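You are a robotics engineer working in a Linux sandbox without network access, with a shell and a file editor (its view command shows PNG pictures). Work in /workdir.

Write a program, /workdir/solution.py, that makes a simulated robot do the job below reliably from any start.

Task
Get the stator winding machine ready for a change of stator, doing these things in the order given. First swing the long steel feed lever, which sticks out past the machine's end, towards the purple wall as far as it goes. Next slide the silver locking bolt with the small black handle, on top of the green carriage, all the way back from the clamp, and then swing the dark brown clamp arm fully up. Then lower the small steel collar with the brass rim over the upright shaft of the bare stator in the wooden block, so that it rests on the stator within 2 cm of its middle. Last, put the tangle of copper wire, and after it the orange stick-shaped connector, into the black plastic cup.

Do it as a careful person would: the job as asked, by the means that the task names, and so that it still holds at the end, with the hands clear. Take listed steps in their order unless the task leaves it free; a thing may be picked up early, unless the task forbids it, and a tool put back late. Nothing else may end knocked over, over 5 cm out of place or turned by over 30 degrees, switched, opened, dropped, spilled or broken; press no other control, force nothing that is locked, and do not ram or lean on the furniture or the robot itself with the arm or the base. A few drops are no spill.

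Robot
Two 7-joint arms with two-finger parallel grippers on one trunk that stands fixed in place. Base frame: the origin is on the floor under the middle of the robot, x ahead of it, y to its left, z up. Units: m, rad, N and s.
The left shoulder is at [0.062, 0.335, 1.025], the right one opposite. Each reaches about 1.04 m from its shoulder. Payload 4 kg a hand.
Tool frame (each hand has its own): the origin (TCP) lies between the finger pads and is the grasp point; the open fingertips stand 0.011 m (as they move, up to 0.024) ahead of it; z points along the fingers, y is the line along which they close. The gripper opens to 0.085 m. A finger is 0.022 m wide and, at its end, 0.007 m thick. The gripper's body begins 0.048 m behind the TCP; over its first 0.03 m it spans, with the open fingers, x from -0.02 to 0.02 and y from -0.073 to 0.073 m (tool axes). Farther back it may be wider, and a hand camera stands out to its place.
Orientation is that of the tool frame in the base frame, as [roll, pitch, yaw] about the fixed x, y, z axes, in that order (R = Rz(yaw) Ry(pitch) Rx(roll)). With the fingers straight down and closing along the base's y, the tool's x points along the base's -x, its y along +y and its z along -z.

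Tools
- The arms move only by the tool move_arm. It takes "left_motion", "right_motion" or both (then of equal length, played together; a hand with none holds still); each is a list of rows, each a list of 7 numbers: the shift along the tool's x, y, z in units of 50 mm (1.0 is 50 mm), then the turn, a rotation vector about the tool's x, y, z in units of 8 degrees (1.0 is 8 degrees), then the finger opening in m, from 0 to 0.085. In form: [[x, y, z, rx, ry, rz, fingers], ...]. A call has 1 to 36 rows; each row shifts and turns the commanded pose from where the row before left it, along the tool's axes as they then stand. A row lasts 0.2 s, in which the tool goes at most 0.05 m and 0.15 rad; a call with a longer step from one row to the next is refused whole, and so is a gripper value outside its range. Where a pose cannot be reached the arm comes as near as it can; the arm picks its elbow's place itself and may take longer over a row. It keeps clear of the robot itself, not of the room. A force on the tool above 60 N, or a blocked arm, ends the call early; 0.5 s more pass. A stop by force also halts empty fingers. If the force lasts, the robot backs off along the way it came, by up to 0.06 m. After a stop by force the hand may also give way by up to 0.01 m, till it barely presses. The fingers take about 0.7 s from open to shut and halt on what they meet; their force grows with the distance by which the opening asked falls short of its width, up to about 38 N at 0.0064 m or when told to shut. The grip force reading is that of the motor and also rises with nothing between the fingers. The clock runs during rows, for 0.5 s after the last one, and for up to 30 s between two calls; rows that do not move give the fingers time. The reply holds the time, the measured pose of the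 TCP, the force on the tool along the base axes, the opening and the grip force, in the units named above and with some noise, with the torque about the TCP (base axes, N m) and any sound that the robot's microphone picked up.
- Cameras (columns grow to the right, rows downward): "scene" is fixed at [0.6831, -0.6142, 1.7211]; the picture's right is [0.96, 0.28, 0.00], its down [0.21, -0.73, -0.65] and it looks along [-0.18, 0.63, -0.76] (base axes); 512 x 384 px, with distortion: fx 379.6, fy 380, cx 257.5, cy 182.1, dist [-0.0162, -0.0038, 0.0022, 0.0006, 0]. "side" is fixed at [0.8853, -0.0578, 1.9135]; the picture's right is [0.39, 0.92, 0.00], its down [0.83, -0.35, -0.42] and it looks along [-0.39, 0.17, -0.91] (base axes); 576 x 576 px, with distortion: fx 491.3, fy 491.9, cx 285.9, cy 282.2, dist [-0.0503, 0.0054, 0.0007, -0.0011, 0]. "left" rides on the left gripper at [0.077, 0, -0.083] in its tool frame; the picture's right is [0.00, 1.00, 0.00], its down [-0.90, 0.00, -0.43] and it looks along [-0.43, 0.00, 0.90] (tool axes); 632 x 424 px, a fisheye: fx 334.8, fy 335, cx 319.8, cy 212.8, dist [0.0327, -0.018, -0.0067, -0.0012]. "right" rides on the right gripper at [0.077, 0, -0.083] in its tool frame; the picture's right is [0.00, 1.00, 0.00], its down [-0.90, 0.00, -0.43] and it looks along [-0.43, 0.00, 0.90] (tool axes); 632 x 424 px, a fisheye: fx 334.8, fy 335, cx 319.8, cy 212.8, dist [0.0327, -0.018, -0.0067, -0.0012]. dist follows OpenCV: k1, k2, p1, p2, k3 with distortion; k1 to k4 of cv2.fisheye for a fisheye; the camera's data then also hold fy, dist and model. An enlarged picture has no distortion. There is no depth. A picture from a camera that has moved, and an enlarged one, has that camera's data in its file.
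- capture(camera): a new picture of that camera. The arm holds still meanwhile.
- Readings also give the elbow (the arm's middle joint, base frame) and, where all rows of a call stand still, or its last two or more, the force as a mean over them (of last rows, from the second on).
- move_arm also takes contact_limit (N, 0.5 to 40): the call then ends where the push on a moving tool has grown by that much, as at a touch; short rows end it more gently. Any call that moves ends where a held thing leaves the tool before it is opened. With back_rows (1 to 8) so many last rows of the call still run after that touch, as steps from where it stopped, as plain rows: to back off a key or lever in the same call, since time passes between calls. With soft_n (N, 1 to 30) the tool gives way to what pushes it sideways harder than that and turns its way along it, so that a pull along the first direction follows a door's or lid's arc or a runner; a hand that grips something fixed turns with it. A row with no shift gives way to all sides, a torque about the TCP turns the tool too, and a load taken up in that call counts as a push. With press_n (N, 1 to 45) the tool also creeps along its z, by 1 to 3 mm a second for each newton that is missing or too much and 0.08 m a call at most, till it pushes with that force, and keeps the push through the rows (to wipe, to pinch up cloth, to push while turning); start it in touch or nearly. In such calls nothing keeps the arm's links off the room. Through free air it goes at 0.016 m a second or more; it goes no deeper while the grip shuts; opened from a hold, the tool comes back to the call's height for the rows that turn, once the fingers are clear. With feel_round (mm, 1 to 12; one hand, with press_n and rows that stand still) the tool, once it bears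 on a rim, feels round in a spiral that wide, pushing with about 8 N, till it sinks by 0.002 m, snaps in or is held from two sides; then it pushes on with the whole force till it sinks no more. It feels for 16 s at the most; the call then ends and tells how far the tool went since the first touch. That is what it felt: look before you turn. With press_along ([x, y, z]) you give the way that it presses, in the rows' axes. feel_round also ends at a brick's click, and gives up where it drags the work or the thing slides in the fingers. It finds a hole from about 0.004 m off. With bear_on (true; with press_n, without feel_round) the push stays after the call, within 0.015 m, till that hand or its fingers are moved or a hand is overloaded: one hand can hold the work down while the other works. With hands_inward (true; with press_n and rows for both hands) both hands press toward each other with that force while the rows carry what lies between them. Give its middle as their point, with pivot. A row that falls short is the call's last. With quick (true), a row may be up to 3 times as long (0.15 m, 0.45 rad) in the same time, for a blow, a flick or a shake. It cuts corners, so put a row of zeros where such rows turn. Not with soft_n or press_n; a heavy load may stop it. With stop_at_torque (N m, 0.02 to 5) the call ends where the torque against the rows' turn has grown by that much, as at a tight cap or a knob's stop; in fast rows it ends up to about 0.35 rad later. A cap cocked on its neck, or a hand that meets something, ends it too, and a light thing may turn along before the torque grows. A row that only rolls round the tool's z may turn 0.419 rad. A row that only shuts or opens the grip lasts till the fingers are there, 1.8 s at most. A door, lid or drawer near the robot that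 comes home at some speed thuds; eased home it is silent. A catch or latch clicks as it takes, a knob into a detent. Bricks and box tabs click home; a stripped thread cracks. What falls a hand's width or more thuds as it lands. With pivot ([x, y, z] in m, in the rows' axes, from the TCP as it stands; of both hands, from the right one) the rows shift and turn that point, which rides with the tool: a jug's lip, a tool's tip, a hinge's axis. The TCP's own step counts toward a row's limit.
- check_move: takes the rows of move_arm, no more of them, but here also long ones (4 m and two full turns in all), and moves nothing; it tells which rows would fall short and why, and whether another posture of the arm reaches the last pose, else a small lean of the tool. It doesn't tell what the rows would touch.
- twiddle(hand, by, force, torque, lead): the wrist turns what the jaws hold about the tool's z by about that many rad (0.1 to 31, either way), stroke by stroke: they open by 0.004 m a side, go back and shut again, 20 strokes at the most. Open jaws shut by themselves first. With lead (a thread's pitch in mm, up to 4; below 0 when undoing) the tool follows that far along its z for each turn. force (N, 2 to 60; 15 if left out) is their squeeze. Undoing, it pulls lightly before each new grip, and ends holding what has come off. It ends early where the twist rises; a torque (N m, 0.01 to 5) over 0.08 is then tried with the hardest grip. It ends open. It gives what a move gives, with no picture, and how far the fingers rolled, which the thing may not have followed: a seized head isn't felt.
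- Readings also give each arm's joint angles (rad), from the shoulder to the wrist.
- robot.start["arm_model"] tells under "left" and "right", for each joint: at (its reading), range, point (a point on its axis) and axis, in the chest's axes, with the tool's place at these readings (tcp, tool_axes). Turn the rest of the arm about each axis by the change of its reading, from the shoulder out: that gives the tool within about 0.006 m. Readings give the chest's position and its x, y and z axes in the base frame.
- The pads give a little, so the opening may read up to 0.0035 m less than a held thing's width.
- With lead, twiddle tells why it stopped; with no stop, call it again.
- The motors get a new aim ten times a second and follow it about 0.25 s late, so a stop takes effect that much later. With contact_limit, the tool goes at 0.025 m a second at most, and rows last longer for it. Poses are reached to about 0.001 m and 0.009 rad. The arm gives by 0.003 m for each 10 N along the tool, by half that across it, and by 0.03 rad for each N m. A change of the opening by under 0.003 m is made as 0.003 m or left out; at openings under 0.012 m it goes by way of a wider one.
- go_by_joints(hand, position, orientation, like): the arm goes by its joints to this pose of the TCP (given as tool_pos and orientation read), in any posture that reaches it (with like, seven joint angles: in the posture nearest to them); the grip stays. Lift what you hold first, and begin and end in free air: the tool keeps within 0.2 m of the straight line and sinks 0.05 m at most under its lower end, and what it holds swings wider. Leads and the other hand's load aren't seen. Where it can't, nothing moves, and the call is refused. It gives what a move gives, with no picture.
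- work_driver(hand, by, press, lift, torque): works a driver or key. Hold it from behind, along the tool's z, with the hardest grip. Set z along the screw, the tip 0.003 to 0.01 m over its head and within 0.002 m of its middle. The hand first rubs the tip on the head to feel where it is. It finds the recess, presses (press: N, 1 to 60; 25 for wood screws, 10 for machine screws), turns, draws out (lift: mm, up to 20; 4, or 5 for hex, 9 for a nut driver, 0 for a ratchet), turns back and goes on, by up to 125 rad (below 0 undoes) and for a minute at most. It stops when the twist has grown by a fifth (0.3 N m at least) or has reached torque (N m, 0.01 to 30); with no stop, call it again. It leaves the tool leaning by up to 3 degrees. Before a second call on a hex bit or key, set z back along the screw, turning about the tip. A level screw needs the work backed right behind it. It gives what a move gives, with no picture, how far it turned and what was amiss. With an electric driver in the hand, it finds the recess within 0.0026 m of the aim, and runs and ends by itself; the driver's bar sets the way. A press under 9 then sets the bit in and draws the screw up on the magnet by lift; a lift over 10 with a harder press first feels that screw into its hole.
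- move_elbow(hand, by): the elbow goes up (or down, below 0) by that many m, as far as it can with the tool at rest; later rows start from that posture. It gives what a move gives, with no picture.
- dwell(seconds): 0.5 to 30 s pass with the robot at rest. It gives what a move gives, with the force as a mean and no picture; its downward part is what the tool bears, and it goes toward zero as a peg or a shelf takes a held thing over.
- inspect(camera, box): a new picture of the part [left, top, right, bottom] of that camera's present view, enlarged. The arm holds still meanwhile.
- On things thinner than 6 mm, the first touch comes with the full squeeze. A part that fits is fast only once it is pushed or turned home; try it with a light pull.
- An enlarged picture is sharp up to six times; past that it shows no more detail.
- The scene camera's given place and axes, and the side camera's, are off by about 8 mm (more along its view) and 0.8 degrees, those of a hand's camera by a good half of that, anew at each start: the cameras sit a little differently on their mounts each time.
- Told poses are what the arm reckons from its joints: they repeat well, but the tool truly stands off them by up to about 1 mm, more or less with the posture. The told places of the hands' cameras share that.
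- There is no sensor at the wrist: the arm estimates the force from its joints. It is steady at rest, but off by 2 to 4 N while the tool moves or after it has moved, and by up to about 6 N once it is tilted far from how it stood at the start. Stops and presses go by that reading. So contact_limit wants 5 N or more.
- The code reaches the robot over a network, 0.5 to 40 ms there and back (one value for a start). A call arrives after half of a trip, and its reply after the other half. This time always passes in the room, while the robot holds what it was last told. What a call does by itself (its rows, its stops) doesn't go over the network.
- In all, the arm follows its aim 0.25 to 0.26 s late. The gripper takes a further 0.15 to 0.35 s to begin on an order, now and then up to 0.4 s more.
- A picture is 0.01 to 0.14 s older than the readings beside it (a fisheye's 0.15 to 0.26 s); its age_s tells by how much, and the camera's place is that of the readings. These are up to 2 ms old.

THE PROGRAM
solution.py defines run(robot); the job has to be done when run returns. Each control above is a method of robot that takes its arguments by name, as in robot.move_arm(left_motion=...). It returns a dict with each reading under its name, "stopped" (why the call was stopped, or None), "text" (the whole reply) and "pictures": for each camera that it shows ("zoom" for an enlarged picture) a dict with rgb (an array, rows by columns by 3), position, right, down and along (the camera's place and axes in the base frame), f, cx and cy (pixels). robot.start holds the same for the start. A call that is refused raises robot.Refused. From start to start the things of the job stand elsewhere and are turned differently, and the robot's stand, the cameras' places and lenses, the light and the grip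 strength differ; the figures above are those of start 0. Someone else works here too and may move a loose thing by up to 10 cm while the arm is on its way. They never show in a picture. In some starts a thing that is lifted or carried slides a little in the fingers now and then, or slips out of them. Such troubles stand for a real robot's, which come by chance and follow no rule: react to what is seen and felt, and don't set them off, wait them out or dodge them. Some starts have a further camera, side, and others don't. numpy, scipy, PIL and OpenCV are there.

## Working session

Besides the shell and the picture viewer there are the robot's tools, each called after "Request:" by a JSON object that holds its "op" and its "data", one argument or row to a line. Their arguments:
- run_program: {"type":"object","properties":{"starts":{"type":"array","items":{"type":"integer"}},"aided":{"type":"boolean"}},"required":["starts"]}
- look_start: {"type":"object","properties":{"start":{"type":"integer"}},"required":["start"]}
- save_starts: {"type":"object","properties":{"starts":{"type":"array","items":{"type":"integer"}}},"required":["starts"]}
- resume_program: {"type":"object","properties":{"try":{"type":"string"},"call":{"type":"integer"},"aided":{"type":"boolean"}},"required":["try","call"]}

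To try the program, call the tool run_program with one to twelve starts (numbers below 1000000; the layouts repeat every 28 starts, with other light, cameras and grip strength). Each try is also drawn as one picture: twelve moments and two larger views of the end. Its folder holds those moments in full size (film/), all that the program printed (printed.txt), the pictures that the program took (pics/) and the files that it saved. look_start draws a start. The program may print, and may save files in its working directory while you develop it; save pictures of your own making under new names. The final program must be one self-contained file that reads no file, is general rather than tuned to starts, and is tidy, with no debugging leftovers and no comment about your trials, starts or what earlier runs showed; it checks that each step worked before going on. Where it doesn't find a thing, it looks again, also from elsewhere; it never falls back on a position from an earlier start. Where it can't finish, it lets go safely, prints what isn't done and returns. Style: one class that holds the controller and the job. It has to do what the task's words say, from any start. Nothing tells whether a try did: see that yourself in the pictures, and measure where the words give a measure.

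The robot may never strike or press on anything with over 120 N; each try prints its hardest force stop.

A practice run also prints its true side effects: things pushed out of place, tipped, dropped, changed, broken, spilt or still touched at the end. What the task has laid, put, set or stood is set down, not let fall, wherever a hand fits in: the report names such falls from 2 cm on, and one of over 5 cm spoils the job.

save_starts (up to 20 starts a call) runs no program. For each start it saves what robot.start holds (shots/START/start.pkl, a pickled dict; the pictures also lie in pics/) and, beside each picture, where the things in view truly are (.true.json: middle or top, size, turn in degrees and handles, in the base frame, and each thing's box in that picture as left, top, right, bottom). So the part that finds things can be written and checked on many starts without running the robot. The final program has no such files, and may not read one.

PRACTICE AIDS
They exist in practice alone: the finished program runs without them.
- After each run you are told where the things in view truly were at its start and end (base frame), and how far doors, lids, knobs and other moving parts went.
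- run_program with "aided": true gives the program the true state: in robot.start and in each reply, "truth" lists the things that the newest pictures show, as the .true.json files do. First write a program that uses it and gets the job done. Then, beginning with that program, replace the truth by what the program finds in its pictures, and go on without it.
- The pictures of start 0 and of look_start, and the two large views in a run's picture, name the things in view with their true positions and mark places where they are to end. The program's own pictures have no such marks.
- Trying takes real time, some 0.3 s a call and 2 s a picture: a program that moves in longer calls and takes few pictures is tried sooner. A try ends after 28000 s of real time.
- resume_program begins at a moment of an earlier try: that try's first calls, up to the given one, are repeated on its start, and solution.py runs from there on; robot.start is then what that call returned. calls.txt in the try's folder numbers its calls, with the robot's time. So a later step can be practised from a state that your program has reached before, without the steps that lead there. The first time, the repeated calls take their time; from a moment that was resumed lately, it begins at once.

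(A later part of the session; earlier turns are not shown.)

```bash
cd /workdir && cat p_see.py p_dev.py
```

```text
def view_of(picture, tool, opening):
    """A hand camera's picture with the camera's data, and the hand's pose and opening."""
    told = Rotation.from_matrix(np.array([picture[key] for key in ("right", "down", "along")]).T).as_matrix()
    return SimpleNamespace(rgb=picture["rgb"], told_axes=told, told_place=np.array(picture["position"]),
                           focal=np.array([picture["f"], picture["fy"]]), dist=np.array(picture["dist"]),
                           centre=np.array([picture["cx"], picture["cy"]]), tool=tool, opening=opening,
                           features=None, tints=None)


def seat_view(view, mount):
    """Place a view's camera, which sits on its mount with this shift and turn."""
    view.place = view.told_place + view.told_axes @ mount[:3]
    view.axes = view.told_axes @ turn(mount[3:])


def project(view, points):
    """The pixels at which a fisheye view shows points."""
    local = (points - view.place) @ view.axes
    out = np.hypot(local[..., :1], local[..., 1:2]) + 1e-9
    angle = np.minimum(np.arctan2(out, local[..., 2:]), 1.3)
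    return local[..., :2] / out * angle * np.polyval([*view.dist[::-1], 1], angle ** 2) * view.focal + view.centre


def sight_lines(view, pixels):
    """The directions (camera frame) in which a fisheye view sees pixels."""
    flat = (pixels - view.centre) / view.focal
    out = angle = np.linalg.norm(flat, axis=-1, keepdims=True)
    for _ in range(6):
        angle = out / np.polyval([*view.dist[::-1], 1], angle ** 2)
    return np.concatenate([unit(flat) * np.sin(angle), np.cos(angle)], -1)


def features_of(view):
    """A view's small SIFT features, as sight lines and descriptors."""
    if view.features is None:
        keys, marks = cv2.SIFT_create(1500, contrastThreshold=0.012).detectAndCompute(
            cv2.cvtColor(view.rgb, cv2.COLOR_RGB2GRAY), None)
        small = [k for k, key in enumerate(keys) if key.size < 10]
        pixels = np.array([keys[k].pt for k in small]).reshape(-1, 2) - 0.25
        marks = marks[small] if small else np.zeros((0, 128))
        view.features = sight_lines(view, pixels), np.sqrt(marks / marks.sum(1, keepdims=True))
    return view.features


def matches(first, second):
    """Pairs of sight lines along which two views see the same spots."""
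    (lines, marks), (other_lines, other_marks) = features_of(first), features_of(second)
    if min(len(lines), len(other_lines)) < 2:
        return lines[:0], lines[:0]
    likeness = marks @ other_marks.T
    planes = unit(np.cross(second.place - first.place, lines @ first.axes.T))
    likeness[np.abs(planes @ second.axes @ other_lines.T) > 0.05] = 0
    partner = likeness.argmax(1)
    runner_up, best = np.partition(likeness, -2, axis=1)[:, -2:].T
    good = (likeness.argmax(0)[partner] == np.arange(len(lines))) & (best > 0.88) & (1 - best < 0.64 * (1 - runner_up))
    return lines[good], other_lines[partner[good]]


def fit_mount(views):
    """Seat a camera's views with the shift and turn on its mount that make them agree, and return those."""
    pairs = [(first, second, *matches(first, second)) for first, second in itertools.combinations(views, 2)
             if np.linalg.norm(first.place - second.place) > 0.02]

    def misses(mount):
        for view in views:
            seat_view(view, mount)
        errors = [np.zeros(0)]
        for first, second, lines, other_lines in pairs:
            base, rays, other_rays = second.place - first.place, lines @ first.axes.T, other_lines @ second.axes.T
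            planes, other_planes = np.cross(base, rays), np.cross(base, other_rays)
            errors.append((planes * other_rays).sum(1) / np.sqrt((planes ** 2 + other_planes ** 2).sum(1)))
        return np.concatenate(errors)

    mount = np.zeros(6)
    for scale in np.geomspace(0.012, 0.0018, 12):
        errors = misses(mount)
        slopes = np.array([(misses(mount + 1e-5 * step) - errors) / 1e-5 for step in np.eye(6)])
        weighted = slopes / (1 + (errors / scale) ** 2) / 0.003 ** 2
        mount -= np.linalg.solve(weighted @ slopes.T + np.diag(MOUNT_SPREAD ** -2),
                                 weighted @ errors + mount / MOUNT_SPREAD ** 2)
    misses(mount)
    return mount


def balanced_tints(rgb):
    """Two hues and the brightness (all logarithmic) of a picture, balanced on the machine's green."""
    shades = np.log(cv2.GaussianBlur(rgb.astype(np.float32), (0, 0), 0.6) + 8)
    tints = np.dstack([shades[..., :2] - shades[..., 1:], shades.max(2)])
    green = tints[tints[..., 1] - tints[..., 0] > 0.35]
    if len(green) > 5000:
        tints += MACHINE_GREEN - np.median(green, 0)
    return tints


def tints_at(view, pixels):
    """A view's tints at pixels; NaN where the hand is in the way."""
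    if view.tints is None:
        view.tints = balanced_tints(view.rgb)
        balls = hand_balls(view.opening, 3)
        balls = balls[(balls[:, 2] > -0.085) & (balls[:, 3] < 0.022)]
        middles = view.tool[:3] + balls[:, :3] @ axes_of(view.tool).T
        sizes = view.focal[0] * (balls[:, 3] + 0.001) / np.linalg.norm(middles - view.place, axis=1)
        for pixel, size in zip(project(view, middles), sizes):
            cv2.circle(view.tints, np.round(pixel).astype(int).tolist(), int(size) + 1, (np.nan,) * 3, -1)
    return cv2.remap(view.tints, pixels.astype(np.float32), None, cv2.INTER_LINEAR, borderValue=(np.nan,) * 3)


def likeness(tints, paint):
    """How much tints look like a paint, from 0 to 1."""
    middle, spread = np.array(PAINTS[paint], np.float32)
    return 1 / (1 + (((tints - middle) / spread) ** 2).sum(-1) ** 2)


def stroke(corners, count, tube=0.0):
    """Samples of an outline through corners: place, direction and the radius of a tube round it.
    Seen from the camera, the inside lies to the left."""
    corners = np.asarray(corners, float)
    spans = np.diff(corners, axis=0)
    places = corners[:-1, None] + ((np.arange(count) + 0.5) / count)[:, None] * spans[:, None]
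    return np.column_stack([places.reshape(-1, 3), np.repeat(unit(spans), count, 0), np.full(len(spans) * count, tube)])


def rod(start, end, radius, count=8):
    return stroke([start, end, start], count, radius)


def ring(middle, radius, count=24, tube=0.0):
    """Samples of a level circle; with a radius below zero its inside and outside change places."""
    angles = np.arange(count) * 2 * np.pi / count
    return np.column_stack([middle + radius * level(angles), level(angles + np.pi / 2), np.full(count, tube)])


def oval(length, width, height):
    return stroke(level(np.linspace(0, 2 * np.pi, 25)) * [length / 2, width / 2, 0] + height * UP, 1)


def slab(length, width, height, count, tube=0.0):
    """Samples of a level rectangle about the origin."""
    return stroke(np.array([[1, 1, 1], [-1, 1, 1], [-1, -1, 1], [1, -1, 1], [1, 1, 1]]) * [length / 2, width / 2, height],
                  count, tube)


def placed(shape, place, axes=np.eye(3)):
    """A shape, which is a list of strokes with their paints, turned and then shifted."""
    return [(inside, outside, np.column_stack([samples[:, :3] @ axes.T + place, samples[:, 3:6] @ axes.T, samples[:, 6]]))
            for inside, outside, samples in shape]


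def contrasts(view, shape, places, axes, reach):
    """How well each sample of a shape stands out in a view, for several places and turns of it.
    The picture is probed up to reach pixels to both sides of the outline."""
    samples = np.vstack([part[2] for part in shape])
    turned = np.swapaxes(axes, 1, 2)
    middles = places[:, None] + samples[:, :3] @ turned
    sights = middles - view.place
    outward = unit(np.cross(sights, samples[:, 3:6] @ turned))
    pixels = 1.2 + (reach - 1.2) * (np.arange(len(samples)) * 0.618 % 1)
    aside = np.linalg.norm(sights, axis=-1) / view.focal[0] * pixels
    tube = samples[:, 6]
    inner, outer = (tints_at(view, project(view, middles + offset[..., None] * outward))
                    for offset in (np.where(tube > 0, np.maximum(tube - aside, 0), -aside), tube + aside))
    ends = np.cumsum([len(part[2]) for part in shape])[:-1]
    values = []
    for (inside, outside, _), within, without in zip(shape, np.split(inner, ends, 1), np.split(outer, ends, 1)):
        if inside:
            values.append(likeness(within, inside) - likeness(without, inside))
        elif outside:
            values.append(likeness(without, outside) - likeness(within, outside))
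        else:
            step = np.linalg.norm((within - without) * [2, 2, 1], axis=-1)
            values.append(step / (step + 0.35))
    return np.hstack(values)


def showing(views, shape, places, axes, reach):
    """How well each view shows a shape, for several places and turns of it."""
    values = np.array([contrasts(view, shape, places, axes, reach) for view in views])
    return np.nansum(values, -1) / np.maximum(np.isfinite(values).sum(-1), 0.7 * values.shape[-1])


def better_half(values):
    """The mean over the better half of the views (two at least), as a thing may be hidden in the others."""
    return np.sort(values, 0)[-max(2, len(values) // 2):].mean(0)


def climb(score, start, steps, reaches):
    """Better a few numbers by a pattern search, with shorter steps as the probes' reach shrinks."""
    moves = grid(*[(0, -1, 1) if step else (0,) for step in steps]) * steps
    moves = moves[np.count_nonzero(moves, 1) <= 2]
    best = np.array(start, float)
    for stage, reach in enumerate(reaches):
        for _ in range(6):
            options = best + moves / 2 ** stage
            choice = np.argmax(score(options, reach))
            best = options[choice]
            if choice == 0:
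                break
    return best


def lever_shape(angle):
    plate = np.column_stack([LEVER_PLATE, np.full(5, 0.0835)])
    bar = np.outer([0.09, 0.29], level(LEVER_IN)) + LEVER_HEIGHT * UP
    return placed([(None, "green", np.vstack([stroke(plate[:3], 10), stroke(plate[3:], 10)])),
                   ("brown", None, np.vstack([ring([0, 0, 0.086], 0.0135, 16), ring([0.0355, 0.066, 0.086], 0.0085, 12)])),
                   (None, None, rod(*bar, 0.0105, 16))], 0, turn((angle - LEVER_IN) * UP))


def bed_shape():
    """The parts of the machine that don't move."""
    (front, _), (back, side) = BED
    screws = ((0.2408, 0.133, 0.024), (0.3305, 0.133, 0.024), (0.2405, 0.017, 0.024), (0.1085, 0.075, 0.08))
    return [("green", None, stroke([(0.4, side, 0), (front, side, 0), (front, back, 0)], 10)),
            (None, "green", np.vstack([rod((0.137, 0.075, 0.057), (0.165, 0.075, 0.057), 0.01, 6),
                                       rod((0.245, 0.2265, 0.033), (0.372, 0.2265, 0.033), 0.0042, 12),
                                       ring([0.32, 0.254, 0.011], 0.009, 10),
                                       *[ring(screw, 0.0033, 10) for screw in screws]]))]


def bolt_shape(slide):
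    peg = BOLT_PEG - [slide, 0, 0]
    return [(None, None, np.vstack([rod(peg - 0.017 * UP, peg + 0.006 * UP, 0.005),
                                    rod(peg + [0, 0, -0.024], peg + [0.08, 0, -0.024], 0.0055)])),
            ("black", None, rod(peg - 0.017 * UP, peg + 0.006 * UP, 0.0045))]


def clamp_shape(angle):
    knob = clamp_peg(angle)
    peg = rod(knob - [0, 0.028, 0], knob + [0, 0.009, 0], 0.0055)
    hinge = np.array([CLAMP_HINGE[0], 0.1085, CLAMP_HINGE[2]])
    return [(None, None, peg), ("black", None, peg), (None, "green", rod(hinge, hinge + knob - CLAMP_HINGE, 0.005))]


def collar_shape(outside):
    top, rim = (COLLAR_HEIGHT / 2 - 0.0004) * UP, (RIM_HEIGHT - COLLAR_HEIGHT / 2) * UP
    return [("brass", None, ring(rim, RIM_RADIUS, 32)), (None, outside, ring(rim, RIM_RADIUS + 0.0003, 32)),
            ("steel", None, np.vstack([ring(top, 0.0122, 32), ring(top, -0.008, 32)]))]


def held_collar_shape():
    shape = collar_shape("brown")
    return shape + [(None, None, shape[-1][2])]


def shaft_shape():
    return [(None, None, np.vstack([ring(0 * UP, SHAFT_RADIUS), ring(0 * UP, 0.004)]))]


def stator_shape():
    liners = (STATOR_FACE + 0.002) * UP
    return [("brown", None, ring(STATOR_FACE * UP, STATOR_RADIUS, 40)),
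            ("white", None, np.vstack([ring(liners, 0.0538, 37), ring(liners, -0.0348, 37)])),
            *placed(shaft_shape(), SHAFT_TOP * UP)]


def stand_shape():
    edges = np.vstack([slab(*STAND_SIZE, 10), slab(*STAND_SIZE[:2], 0, 6)])
    return [(None, None, edges), (None, "green", edges)]


def cup_shape():
    rim = ring(CUP_HEIGHT * UP, CUP_RADIUS + 0.0007, 36)
    return [("black", None, rim), (None, "green", rim)]


def wire_shape():
    inner, outer = oval(0.0244, 0.0164, 0.002), oval(0.0296, 0.019, 0.0015)
    return placed([("copper", None, np.vstack([inner, outer])), (None, None, outer)], 0, turn(-0.4 * UP))


def connector_shape():
    ends = [stroke([[x, -y, 0], [x, y, 0]], 4) for x, y in ((0.0275, 0.005), (-0.0275, -0.005))]
    return [("orange", None, np.vstack([rod([-0.026, 0, 0], [0.026, 0, 0], 0.006, 12), *ends]))]


def tip_shape():
    tip = rod([-0.037, 0, 0], [-0.029, 0, 0], 0.0035, 6)
    return [("black", None, tip), (None, None, tip)]


def kind(shape, paint, paint_height, size, enough, middle=0.0, headings=(0,), detail=None, turns=(0,)):
    """What is known of a loose thing: its outline, its paint and how high and how large that shows, the
    least fit that convinces, the height of its middle, the headings to try, and a detail that settles them."""
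    return SimpleNamespace(shape=shape, paint=paint, paint_height=paint_height, size=size, enough=enough,
                           middle=middle, headings=np.radians(headings), detail=detail, turns=np.radians(turns))


KINDS = {
    "stator": kind(stator_shape(), "brown", STATOR_FACE, 0.04, 0.3, detail=stand_shape(), turns=range(180)),
    "cup": kind(cup_shape(), "black", 0.03, 0.025, 0.3),
    "collar": kind(collar_shape("green"), "brass", RIM_HEIGHT, 0.011, 0.35, COLLAR_HEIGHT / 2),
    "connector": kind(connector_shape(), "orange", CONNECTOR_RADIUS, 0.009, 0.48, CONNECTOR_RADIUS,
                      range(0, 180, 15), tip_shape(), (0, 180)),
    "wire": kind(wire_shape(), "copper", 0.007, 0.007, 0.44, WIRE_SIZE[2] / 2, range(0, 180, 20)),
}

# The machine's moving parts: the hand that works each, where to look, its outline, its settings and its far stop.
PARTS = {
    "lever": SimpleNamespace(hand="right", spot=(-0.05, 0.02, 0.1), shape_at=lever_shape,
                             settings=np.radians(np.arange(140, 216, 0.5)), stop=LEVER_OUT, slack=0.03),
    "bolt": SimpleNamespace(hand="left", spot=(0.25, 0.12, 0.2), shape_at=bolt_shape,
                            settings=np.arange(-0.003, 0.06, 0.001), stop=BOLT_TRAVEL, slack=0.004),
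    "clamp": SimpleNamespace(hand="left", spot=(0.28, 0.13, 0.21), shape_at=clamp_shape,
                             settings=np.radians(np.arange(4, 131, 1.5)), stop=CLAMP_UP, slack=0.11),
}


import pickle, traceback, time, sys
import builtins
LOG = open('log.txt', 'w')
def log(*a): builtins.print(*a, file=LOG, flush=True)
def print(*a): log(*a); builtins.print(*a)
np.set_printoptions(suppress=True, precision=4, linewidth=200)
KEY = {'stator': 'wooden stator stand', 'cup': 'fan canopy', 'collar': 'shaft spacer collar', 'wire': 'copper wire wad', 'connector': 'orange lead connector'}


class Spy:
    def __init__(s, robot):
        s._r = robot; s.start = robot.start; s.Refused = robot.Refused; s.truth = {}; s.last = None; s.n = 0
        s.note(robot.start.get('truth'))
    def note(s, t):
        if isinstance(t, dict): t = t.get('things')
        s.last = t
        for x in t or []: s.truth[x['name']] = x
    def __getattr__(s, name):
        def call(**kw):
            try: r = getattr(s._r, name)(**kw)
            except s.Refused as e: log('REFUSED', name, e); raise
            s.n += 1
            if name == 'capture': s.note(r.get('truth'))
            if name in ('move_arm', 'go_by_joints'):
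                h = kw.get('hand') or ('left' if 'left_motion' in kw else 'right')
                odd = [k for k in r if ' ' in k and 'joint' not in k and 'chest' not in k and 'mean force' not in k and 'stop' not in k]
                log(f"  [{s.n}] t{r['time_s']:.0f} {h[0]} n{len(kw.get(h + '_motion', []))} {r[h + '_tool_pos']} F{r[h + '_ft_force']} o{r[h + '_opening']} g{r[h + '_gripper_force']} q{np.round(r[h + '_joint angles'], 1).tolist()}",
                      str(r['stopped'] or '')[:75], r.get('heard') or '', odd or '')
            elif r.get('heard'): log(f"  [{s.n}] {name}", r.get('heard'))
            return r
        return call


def brief(x):
    if isinstance(x, SimpleNamespace):
        if hasattr(x, 'cost'): return f"<{x.hand} {np.round(x.way[0], 3).tolist()} o{x.opening:.3f} gap{x.gap * 1e3:.1f} c{x.cost * 1e3:.1f} {x.act} {x.pull}>"
        if hasattr(x, 'quality'): return f"<{x.kind[:1]}{x.place} h{np.degrees(x.heading):.0f} q{x.quality:.2f}>"
    if isinstance(x, tuple): return ' '.join(map(brief, x))
    if isinstance(x, float): return f'{x:.4f}'
    if isinstance(x, np.ndarray) and x.ndim > 1: return 'ok'
    return str(x)


class Dev(StatorChange):
    views = []
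    def snap(self, hand):
        v = super().snap(hand); self.views.append(v)
        f = sys._getframe(1); tags = []
        while f and len(tags) < 4:
            if f.f_code.co_name[0] != '<' and f.f_code.co_name != 'traced': tags.append(f.f_code.co_name + (':' + f.f_locals['name'] if isinstance(f.f_locals.get('name'), str) else ''))
            f = f.f_back
        v.hand = hand; v.tag = tags; v.truth = self.robot.last; v.call = self.robot.n; v.held = self.held.name if self.held else None
        log(f"  [{self.robot.n}] snap {len(self.views) - 1} {hand} {tags[:3]}")
        return v
    def told(self, name):
        t = self.robot.truth.get(KEY.get(name)) or self.robot.truth.get({'lever': 'feed lever', 'bolt': 'clamp locking bolt', 'clamp': 'shaft clamp'}.get(name))
        if not t: return ''
        if name not in KEY: return f"TRUE {t['now']}"
        e = f" err{((self.things[name].place - t['centre']) * 1000).round(1)}" if name in self.things else ''
        return f"TRUE {t['centre']} yaw{t['yaw']} tilt{t['tilt']}{e}"
    def dump(self):
        pickle.dump(dict(views=[{k: x for k, x in vars(v).items() if k not in ('rgb', 'features', 'tints')} for v in self.views], mount=self.mount, machine=vars(self.machine),
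                         start={k: x for k, x in self.robot.start.items() if k != 'pictures'}), open('meta.pkl', 'wb'))


def trace(fn):
    def traced(self, *a, **kw):
        r = getattr(StatorChange, fn)(self, *a, **kw)
        name = next((x for x in a if isinstance(x, str) and x not in HANDS), '')
        if fn == 'fit_thing' and len(a[0]) > 1: return r
        log('*', fn, name, brief(r), brief(self.things.get(name, '')) if fn == 'find' else '', self.told(name) if fn in ('find', 'confirm', 'read_part') else '',
            (self.machine.origin, np.degrees(bearing(self.machine.axes[:, 0])).round(2)) if 'machine' in fn else '')
        return r
    setattr(Dev, fn, traced)
for fn in 'guess_machine fit_machine read_part find confirm fit_thing fit_rings plan_take watch slide grasp take holding sight_shaft thread_collar seat_collar collar_is_on put_back straddle'.split(): trace(fn)


def run(robot):
    job = Dev(Spy(robot))
    t = time.process_time()
    try:
        job.run()
    except Exception:
        print(traceback.format_exc())
    log('cpu', time.process_time() - t)
    job.dump()
```

```bash
cd /workdir && ls runs | tr '\n' ' ' ; echo; grep -l "holding  False" runs/*/log.txt | tr '\n' ' '; echo; grep -h "TRUE.*tilt" runs/*/log.txt | grep collar | grep -o "tilt[0-9.]*" | sort | uniq -c; cat summ.py; cat lg.sh; cat data.py
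```

```text
003_start0 004_start0 005_start0 006_start0 007_start0 008_start2 009_start2 010_start1 010_start3 010_start4 010_start5 010_start6 010_start7 011_start6 012_start10 012_start8 012_start9 013_start10 014_start10 015_start10 016_start10 017_start8 018_start10 019_start8 020_start10 021_start10 022_start10 023_start11 023_start22 024_start11 025_start10 025_start9 026_start10 026_start11 026_start13 026_start14 026_start15 026_start16 026_start5 026_start6 027_start12 027_start17 027_start18 027_start19 027_start20 027_start21 027_start22 027_start23 027_start24 027_start25 027_start26 027_start27 028_start17 028_start20 028_start22 028_start24 029_start40 029_start41 029_start42 029_start43 029_start44 029_start45 029_start46 029_start47 029_start48 029_start49 029_start50 029_start51 030_start47 031_start48 032_start17 033_start48 034_start17 035_start48 036_start17 
runs/026_start11/log.txt runs/026_start13/log.txt runs/026_start14/log.txt runs/026_start16/log.txt runs/027_start24/log.txt runs/029_start43/log.txt runs/029_start44/log.txt 
    216 tilt0
import sys,glob,re
for d in sorted(sum((glob.glob(f'runs/{a}*') for a in sys.argv[1:]),[]),key=lambda d:(d[:8],int(d.split('start')[1]))):
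    try:L=open(d+'/log.txt').read().split('\n')
    except Exception:continue
    o=[]
    for l in L:
        w=l.split()
        if not w:continue
        if w[0]=='*':
            f=w[1];q=re.search(r' q(-?\d\.\d\d)>',l)
            if f=='fit_machine':o.append('M'+w[2][1:4])
            elif f=='read_part':o.append(w[2][0].upper()+w[4][1:4])
            elif f=='find':o.append(w[2][:3]+(q[1][:3] if q and w[3]=='True' else '-NO'))
            elif f=='fit_thing':o.append("~"+q[1][:3])
            elif f=='confirm' and w[3]=='False':o.append('GONE')
            elif f=='straddle' and w[3]=='False':o.append('NOGRIP')
            elif f=='plan_take':o.append('|'+w[2][:3]+w[3][1]);taps=0
            elif f=='drag':o.append('DRAG')
            elif f=='take':o.append('ok' if w[3]=='True' else 'no')
            elif f=='holding' and w[2]=='False':o.append('LOST')
            elif f=='fit_rings':o.append('r'+w[-1][1:4]);taps=0
            elif f=='thread_collar':o.append(f'taps{taps}'+('' if w[2]=='True' else 'FAIL'))
            elif f in('seat_collar','collar_is_on') and w[2]=='False':o.append('NOT'+f)
            elif f=='put_back':o.append('BACK')
        elif w[0][0]=='[':
            if 'force on the tool change' in l:taps=locals().get('taps',0)+1
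            elif 'stopped' in l or 'ended' in l:o.append('!'+w[0]+('blocked' if 'blocked' in l else 'left' if 'left the' in l else l[l.index('stopped'):][:70]))
            if 'thud' in l:o.append('THUD'+w[0])
            if 'reach' in l:o.append('REACH'+w[0])
        elif w[0]!='cpu':o.append('<<'+l[:100]+'>>')
    print(d[5:],' '.join(o))
#!/bin/bash
# condensed log: drop plain travel and snaps
for r in "$@"; do echo "== $r"; awk '/plan_take/{on=1} /\* take/{print;on=0;next} (on||/^\*/)&&!/snap|fit_thing/{print}' runs/$r*/log.txt | sed 's/q\[[^]]*\]//; s/(left hand)://; s/(right hand)://' | cut -c1-170; done
import pickle,glob,cv2,numpy as np,sys
from types import SimpleNamespace
np.set_printoptions(suppress=True,precision=4,linewidth=200)
def load(run,rgb=True):
    d=(glob.glob(f'runs/{run}') or glob.glob(f'runs/{run}*'))[0];m=pickle.load(open(d+'/meta.pkl','rb'))
    F=sorted((f for f in glob.glob(d+'/pics/*.png') if '/000_' not in f),key=lambda f:int(f.split('/')[-1].split('_')[0]))
    V=[]
    for v,f in zip(m['views'],F):
        v=SimpleNamespace(**v,file=f,features=None,tints=None)
        if rgb:v.rgb=cv2.imread(f)[...,::-1].copy()
        v.T={t['name']:t for t in v.truth or []};V.append(v)
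    return V,m['start']
def story(run):
    V,_=load(run,False);last={}
    for k,v in enumerate(V):
        for n,t in v.T.items():
            p=np.array(t.get('centre',t.get('top')))
            if n in last and np.linalg.norm(p-last[n][0])>0.0015 and n in('fan canopy','shaft spacer collar','copper wire wad','orange lead connector','bare stator','spanner','wooden stator stand') and not(v.held or V[k-1].held):print(k,v.call,v.tag[:2],n,'(seen %d)'%last[n][1],np.round((p-last[n][0])*1000),p,t.get('yaw'),t.get('tilt'))
            last[n]=p,k
if __name__=='__main__':story(sys.argv[1])
```

```bash
cd /workdir && cat t2.py; cat t29.py; cat job.py; cat rs.sh; cat res.py
```

```text
from job import *
import time,multiprocessing as mp
def desc(g):
    p=g.way[0];t=np.linalg.norm(p[3:5])*np.sign(p[3:5]@level(p[5])[:2])
    return f"{g.hand[0]} h{wrap(p[5]-np.pi/4)*57.3:.0f} t{t*57.3:.0f} o{g.opening*1e3:.0f} g{g.gap*1e3:.0f} c{g.cost*1e3:.0f}"
def tell(w,name):
    out=''
    for _ in range(3):
        g=w.plan_take(name)
        if not g:return out+f' | {name[:4]} NONE'
        if g.act=="lift":break
        out+=f' | {g.act} {desc(g)} {(g.pull@w.machine.axes*1000)[:2].round()}';w.things[name].place=w.things[name].place+g.pull
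    else:return out+' ENDLESS'
    H=w.hold_on(name,g.hand,g.way[0],BODIES[name].width);del w.things[name];D=w.plan_seat(H) if name=="collar" else w.plan_drop(H)
    return out+f' | {name[:4]} {desc(g)} -> '+(desc(D) if D else 'NONE')
def one(s):
    w=layout(s);t=time.time()
    return ' '.join([str(s),*[tell(w,n) for n in('collar','wire','connector')],'%.0fs'%(time.time()-t)])
if __name__=='__main__':
    with mp.Pool(2) as P:print('\n'.join(P.map(one,(5,6,10,11,13,14,18,20,23,24))))
from job import *
import sys
for r in NEW:
    if r<sys.argv[1]:continue
    V,J=mload(r);L=open(f'runs/{r}/log.txt').read().split('\n')
    W=[(k,v) for k,v in enumerate(V) if v.tag[0].startswith('sight')]
    ss=[i for i,l in enumerate(L) if l.startswith('* sight_shaft')]
    for (k,v),(k2,v2),i in zip(W[::2],W[1::2],ss):
        num=lambda l:np.array([float(x) for x in re.search(r'\[([^\]]*)\]',l[l.index(' ['):] if l[0]=='*' else l[l.index('] t')+2:]).group(1).replace(',',' ').split()])
        onto=num(L[i]);top=num(L[i-3]);c1=num(L[i-2]);c2=num(L[i-1])
        j=next(j for j in range(i,len(L)) if L[j].startswith('* thread'))
        ok='True' in L[j];A=turn(onto[5]*UP)
        t=v.T['shaft spacer collar'];st=np.array(v.T['bare stator']['centre'][:2]+[1.054]);g=V[k-1].T['shaft spacer collar']
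        f=lambda x:np.round(x@A*1000,1)
        T=[num(L[q]) for q in range(i,j) if 'force on the tool' in L[q]]
        first=T[0] if T else onto
        print(r[:3],r[9:],v.hand[0],'tilt%2.0f'%np.degrees(np.linalg.norm(onto[3:5])),'ctilt',t['tilt'],'o%.1f'%(v.opening*1e3),'top',f(top-st),'c',f(c1-t['centre']),f(c2-v2.T['shaft spacer collar']['centre']),'hit',f(num(L[j-2])-onto[:3])[:2] if ok else None,'z%.1f'%((first[2]-onto[2])*1000),len(T))
import os
exec(''.join(open(p+'.py').read() for p in ['p_head','p_see','p_init','p_plan','p_move','p_find']))
from data import *
from mont import mont
import env
from env import RUNS,origin,AX,crop,orth,cload
def log(*a):pass
def blank():
    J=StatorChange.__new__(StatorChange);J.machine=SimpleNamespace(lever=LEVER_IN,bolt=0.0,clamp=CLAMP_DOWN);J.things={};J.held=None;J.shunned=[];return J
def draw(v,shape,place,axes,X=None,size=0.1,n=240):
    X=place if X is None else X
    im=crop(v,X,size,n);d=unit(X-v.place);a=unit(np.cross(v.axes[:,1],d));b=np.cross(d,a)
    for _,_,s in placed(shape,place,axes):
        P=s[:,:3]+s[:,6:]*unit(np.cross(s[:,:3]-v.place,s[:,3:6]));r=P-v.place;r=r*(np.linalg.norm(X-v.place)/(r@d))[:,None]
        for p in np.stack([r@a,r@b],1)/size*(n-1)+(n-1)/2:cv2.circle(im,tuple(np.round(p*16).astype(int).tolist()),12,(0,255,255),-1,cv2.LINE_AA,4)
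    return im
import re,functools
NEW=sorted(d[5:] for d in glob.glob('runs/0*') if d[5:8]>='025' and os.path.exists(d+'/meta.pkl'))
KEY={'stator':'wooden stator stand','cup':'fan canopy','collar':'shaft spacer collar','wire':'copper wire wad','connector':'orange lead connector'}
@functools.lru_cache(2)
def mload(r):
    V,S=load(r+'/');m=pickle.load(open(f'runs/{r}/meta.pkl','rb'));J=blank();J.machine=SimpleNamespace(**m['machine']);J.state=S;J.mount=m['mount']
    J.arms={h:J.read_arm(h) for h in HANDS}
    for v in V:seat_view(v,m['mount'][v.hand])
    return V,J
def layout(s):
    S=pickle.load(open(f'shots/{s}/start.pkl','rb'));import json
    T={}
    for f in glob.glob(f'shots/{s}/pics/*.true.json'):
        d=json.load(open(f));d=d['things'] if isinstance(d,dict) else d
        for t in d:T[t['name']]=t
    J=blank();J.state=S;J.arms={h:J.read_arm(h) for h in HANDS};J.aim={h:J.measured(h) for h in HANDS};J.grip=dict.fromkeys(HANDS,0.05)
    J.machine=SimpleNamespace(origin=np.array(T['feed lever']['pivot'][:2]+[0.85]),axes=AX,lever=LEVER_OUT,bolt=BOLT_TRAVEL,clamp=CLAMP_UP)
    for n,k in KEY.items():
        t=T.get(k) or T['canopy black'];p=np.array(t.get('centre') or t['top']);p[2]=0.85+KINDS[n].middle
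        J.things[n]=SimpleNamespace(kind=n,place=p,heading=np.radians(t['yaw']+(90 if n=='connector' else 0)))
    return J
def nearest(J,pose,opening,spare=(),n=4):
    balls=hand_balls(opening);P=pose[:3]+balls[:,:3]@axes_of(pose).T;g=J.free_space(P,spare,0.007*(balls[:,3]<0.005))-balls[:,3]
    for k in np.argsort(g)[:n]:print('  gap %.1f'%(g[k]*1e3),'ball',np.round(balls[k]*1e3),'at',np.round(J.to_machine(P[k])*1e3))
#!/bin/bash
python3 res.py $1 "job.lost_at['connector'] = job.to_base([-0.08, 0.06, 0.0065]); job.put_in_cup('connector')"; sed -i "s/for _ in range(14):/for _ in range(${2:-7}):/" solution.py
# res.py try[,try..] 'python statements using job'  -> solution.py that resumes with the machine state of that try
import sys,os,pickle,re,base64,numpy as np
os.system('python3 build.py dev')
D={}
for r in sys.argv[1].split(','):
    m=pickle.load(open(f'runs/{r}/meta.pkl','rb'));L=open(f'runs/{r}/log.txt').read()
    th={}
    for n in('stator','cup'):
        x=re.search(rf'\* find {n} True <\w?\[([^\]]*)\] h(-?\d+)',L);th[n]=([float(a) for a in x[1].split()],np.radians(float(x[2])))
    D[r]=dict(machine={k:np.asarray(x).tolist() for k,x in m['machine'].items()},mount={h:x.tolist() for h,x in m['mount'].items()},things={n:(p,float(h)) for n,(p,h) in th.items()},start={k:m['start'][k] for k in('arm_model','chest position')},
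      poses=re.findall(r'\] t\d+ ([lr]) n\d+ (\[[^\]]*\])',L)[100:])
open('solution.py','a').write(f'''

RESUME = {D!r}
def run(robot):
    S = robot.start
    R = min(RESUME.values(), key=lambda d: sum(min(np.abs(np.array(eval(p)) - S[hand + '_tool_pos']).sum() for h, p in d['poses'] if h == hand[0]) for hand in HANDS))
    spy = Spy(robot); spy.start = dict(S, **R['start'])
    job = Dev(spy)
    job.machine = SimpleNamespace(**{{k: np.array(x) for k, x in R['machine'].items()}})
    job.mount = {{h: np.array(x) for h, x in R['mount'].items()}}
    job.things = {{n: SimpleNamespace(kind=n, place=np.array(p), heading=h) for n, (p, h) in R['things'].items()}}
    job.grip = {{h: S[h + '_opening'] for h in HANDS}}
    t = time.process_time(); builtins.print('origin', job.machine.origin)
    try:
        {sys.argv[2]}
    except Exception:
        print(traceback.format_exc())
    for hand in HANDS: job.rest(hand)
    log('cpu', time.process_time() - t)
    job.dump()
''')
```

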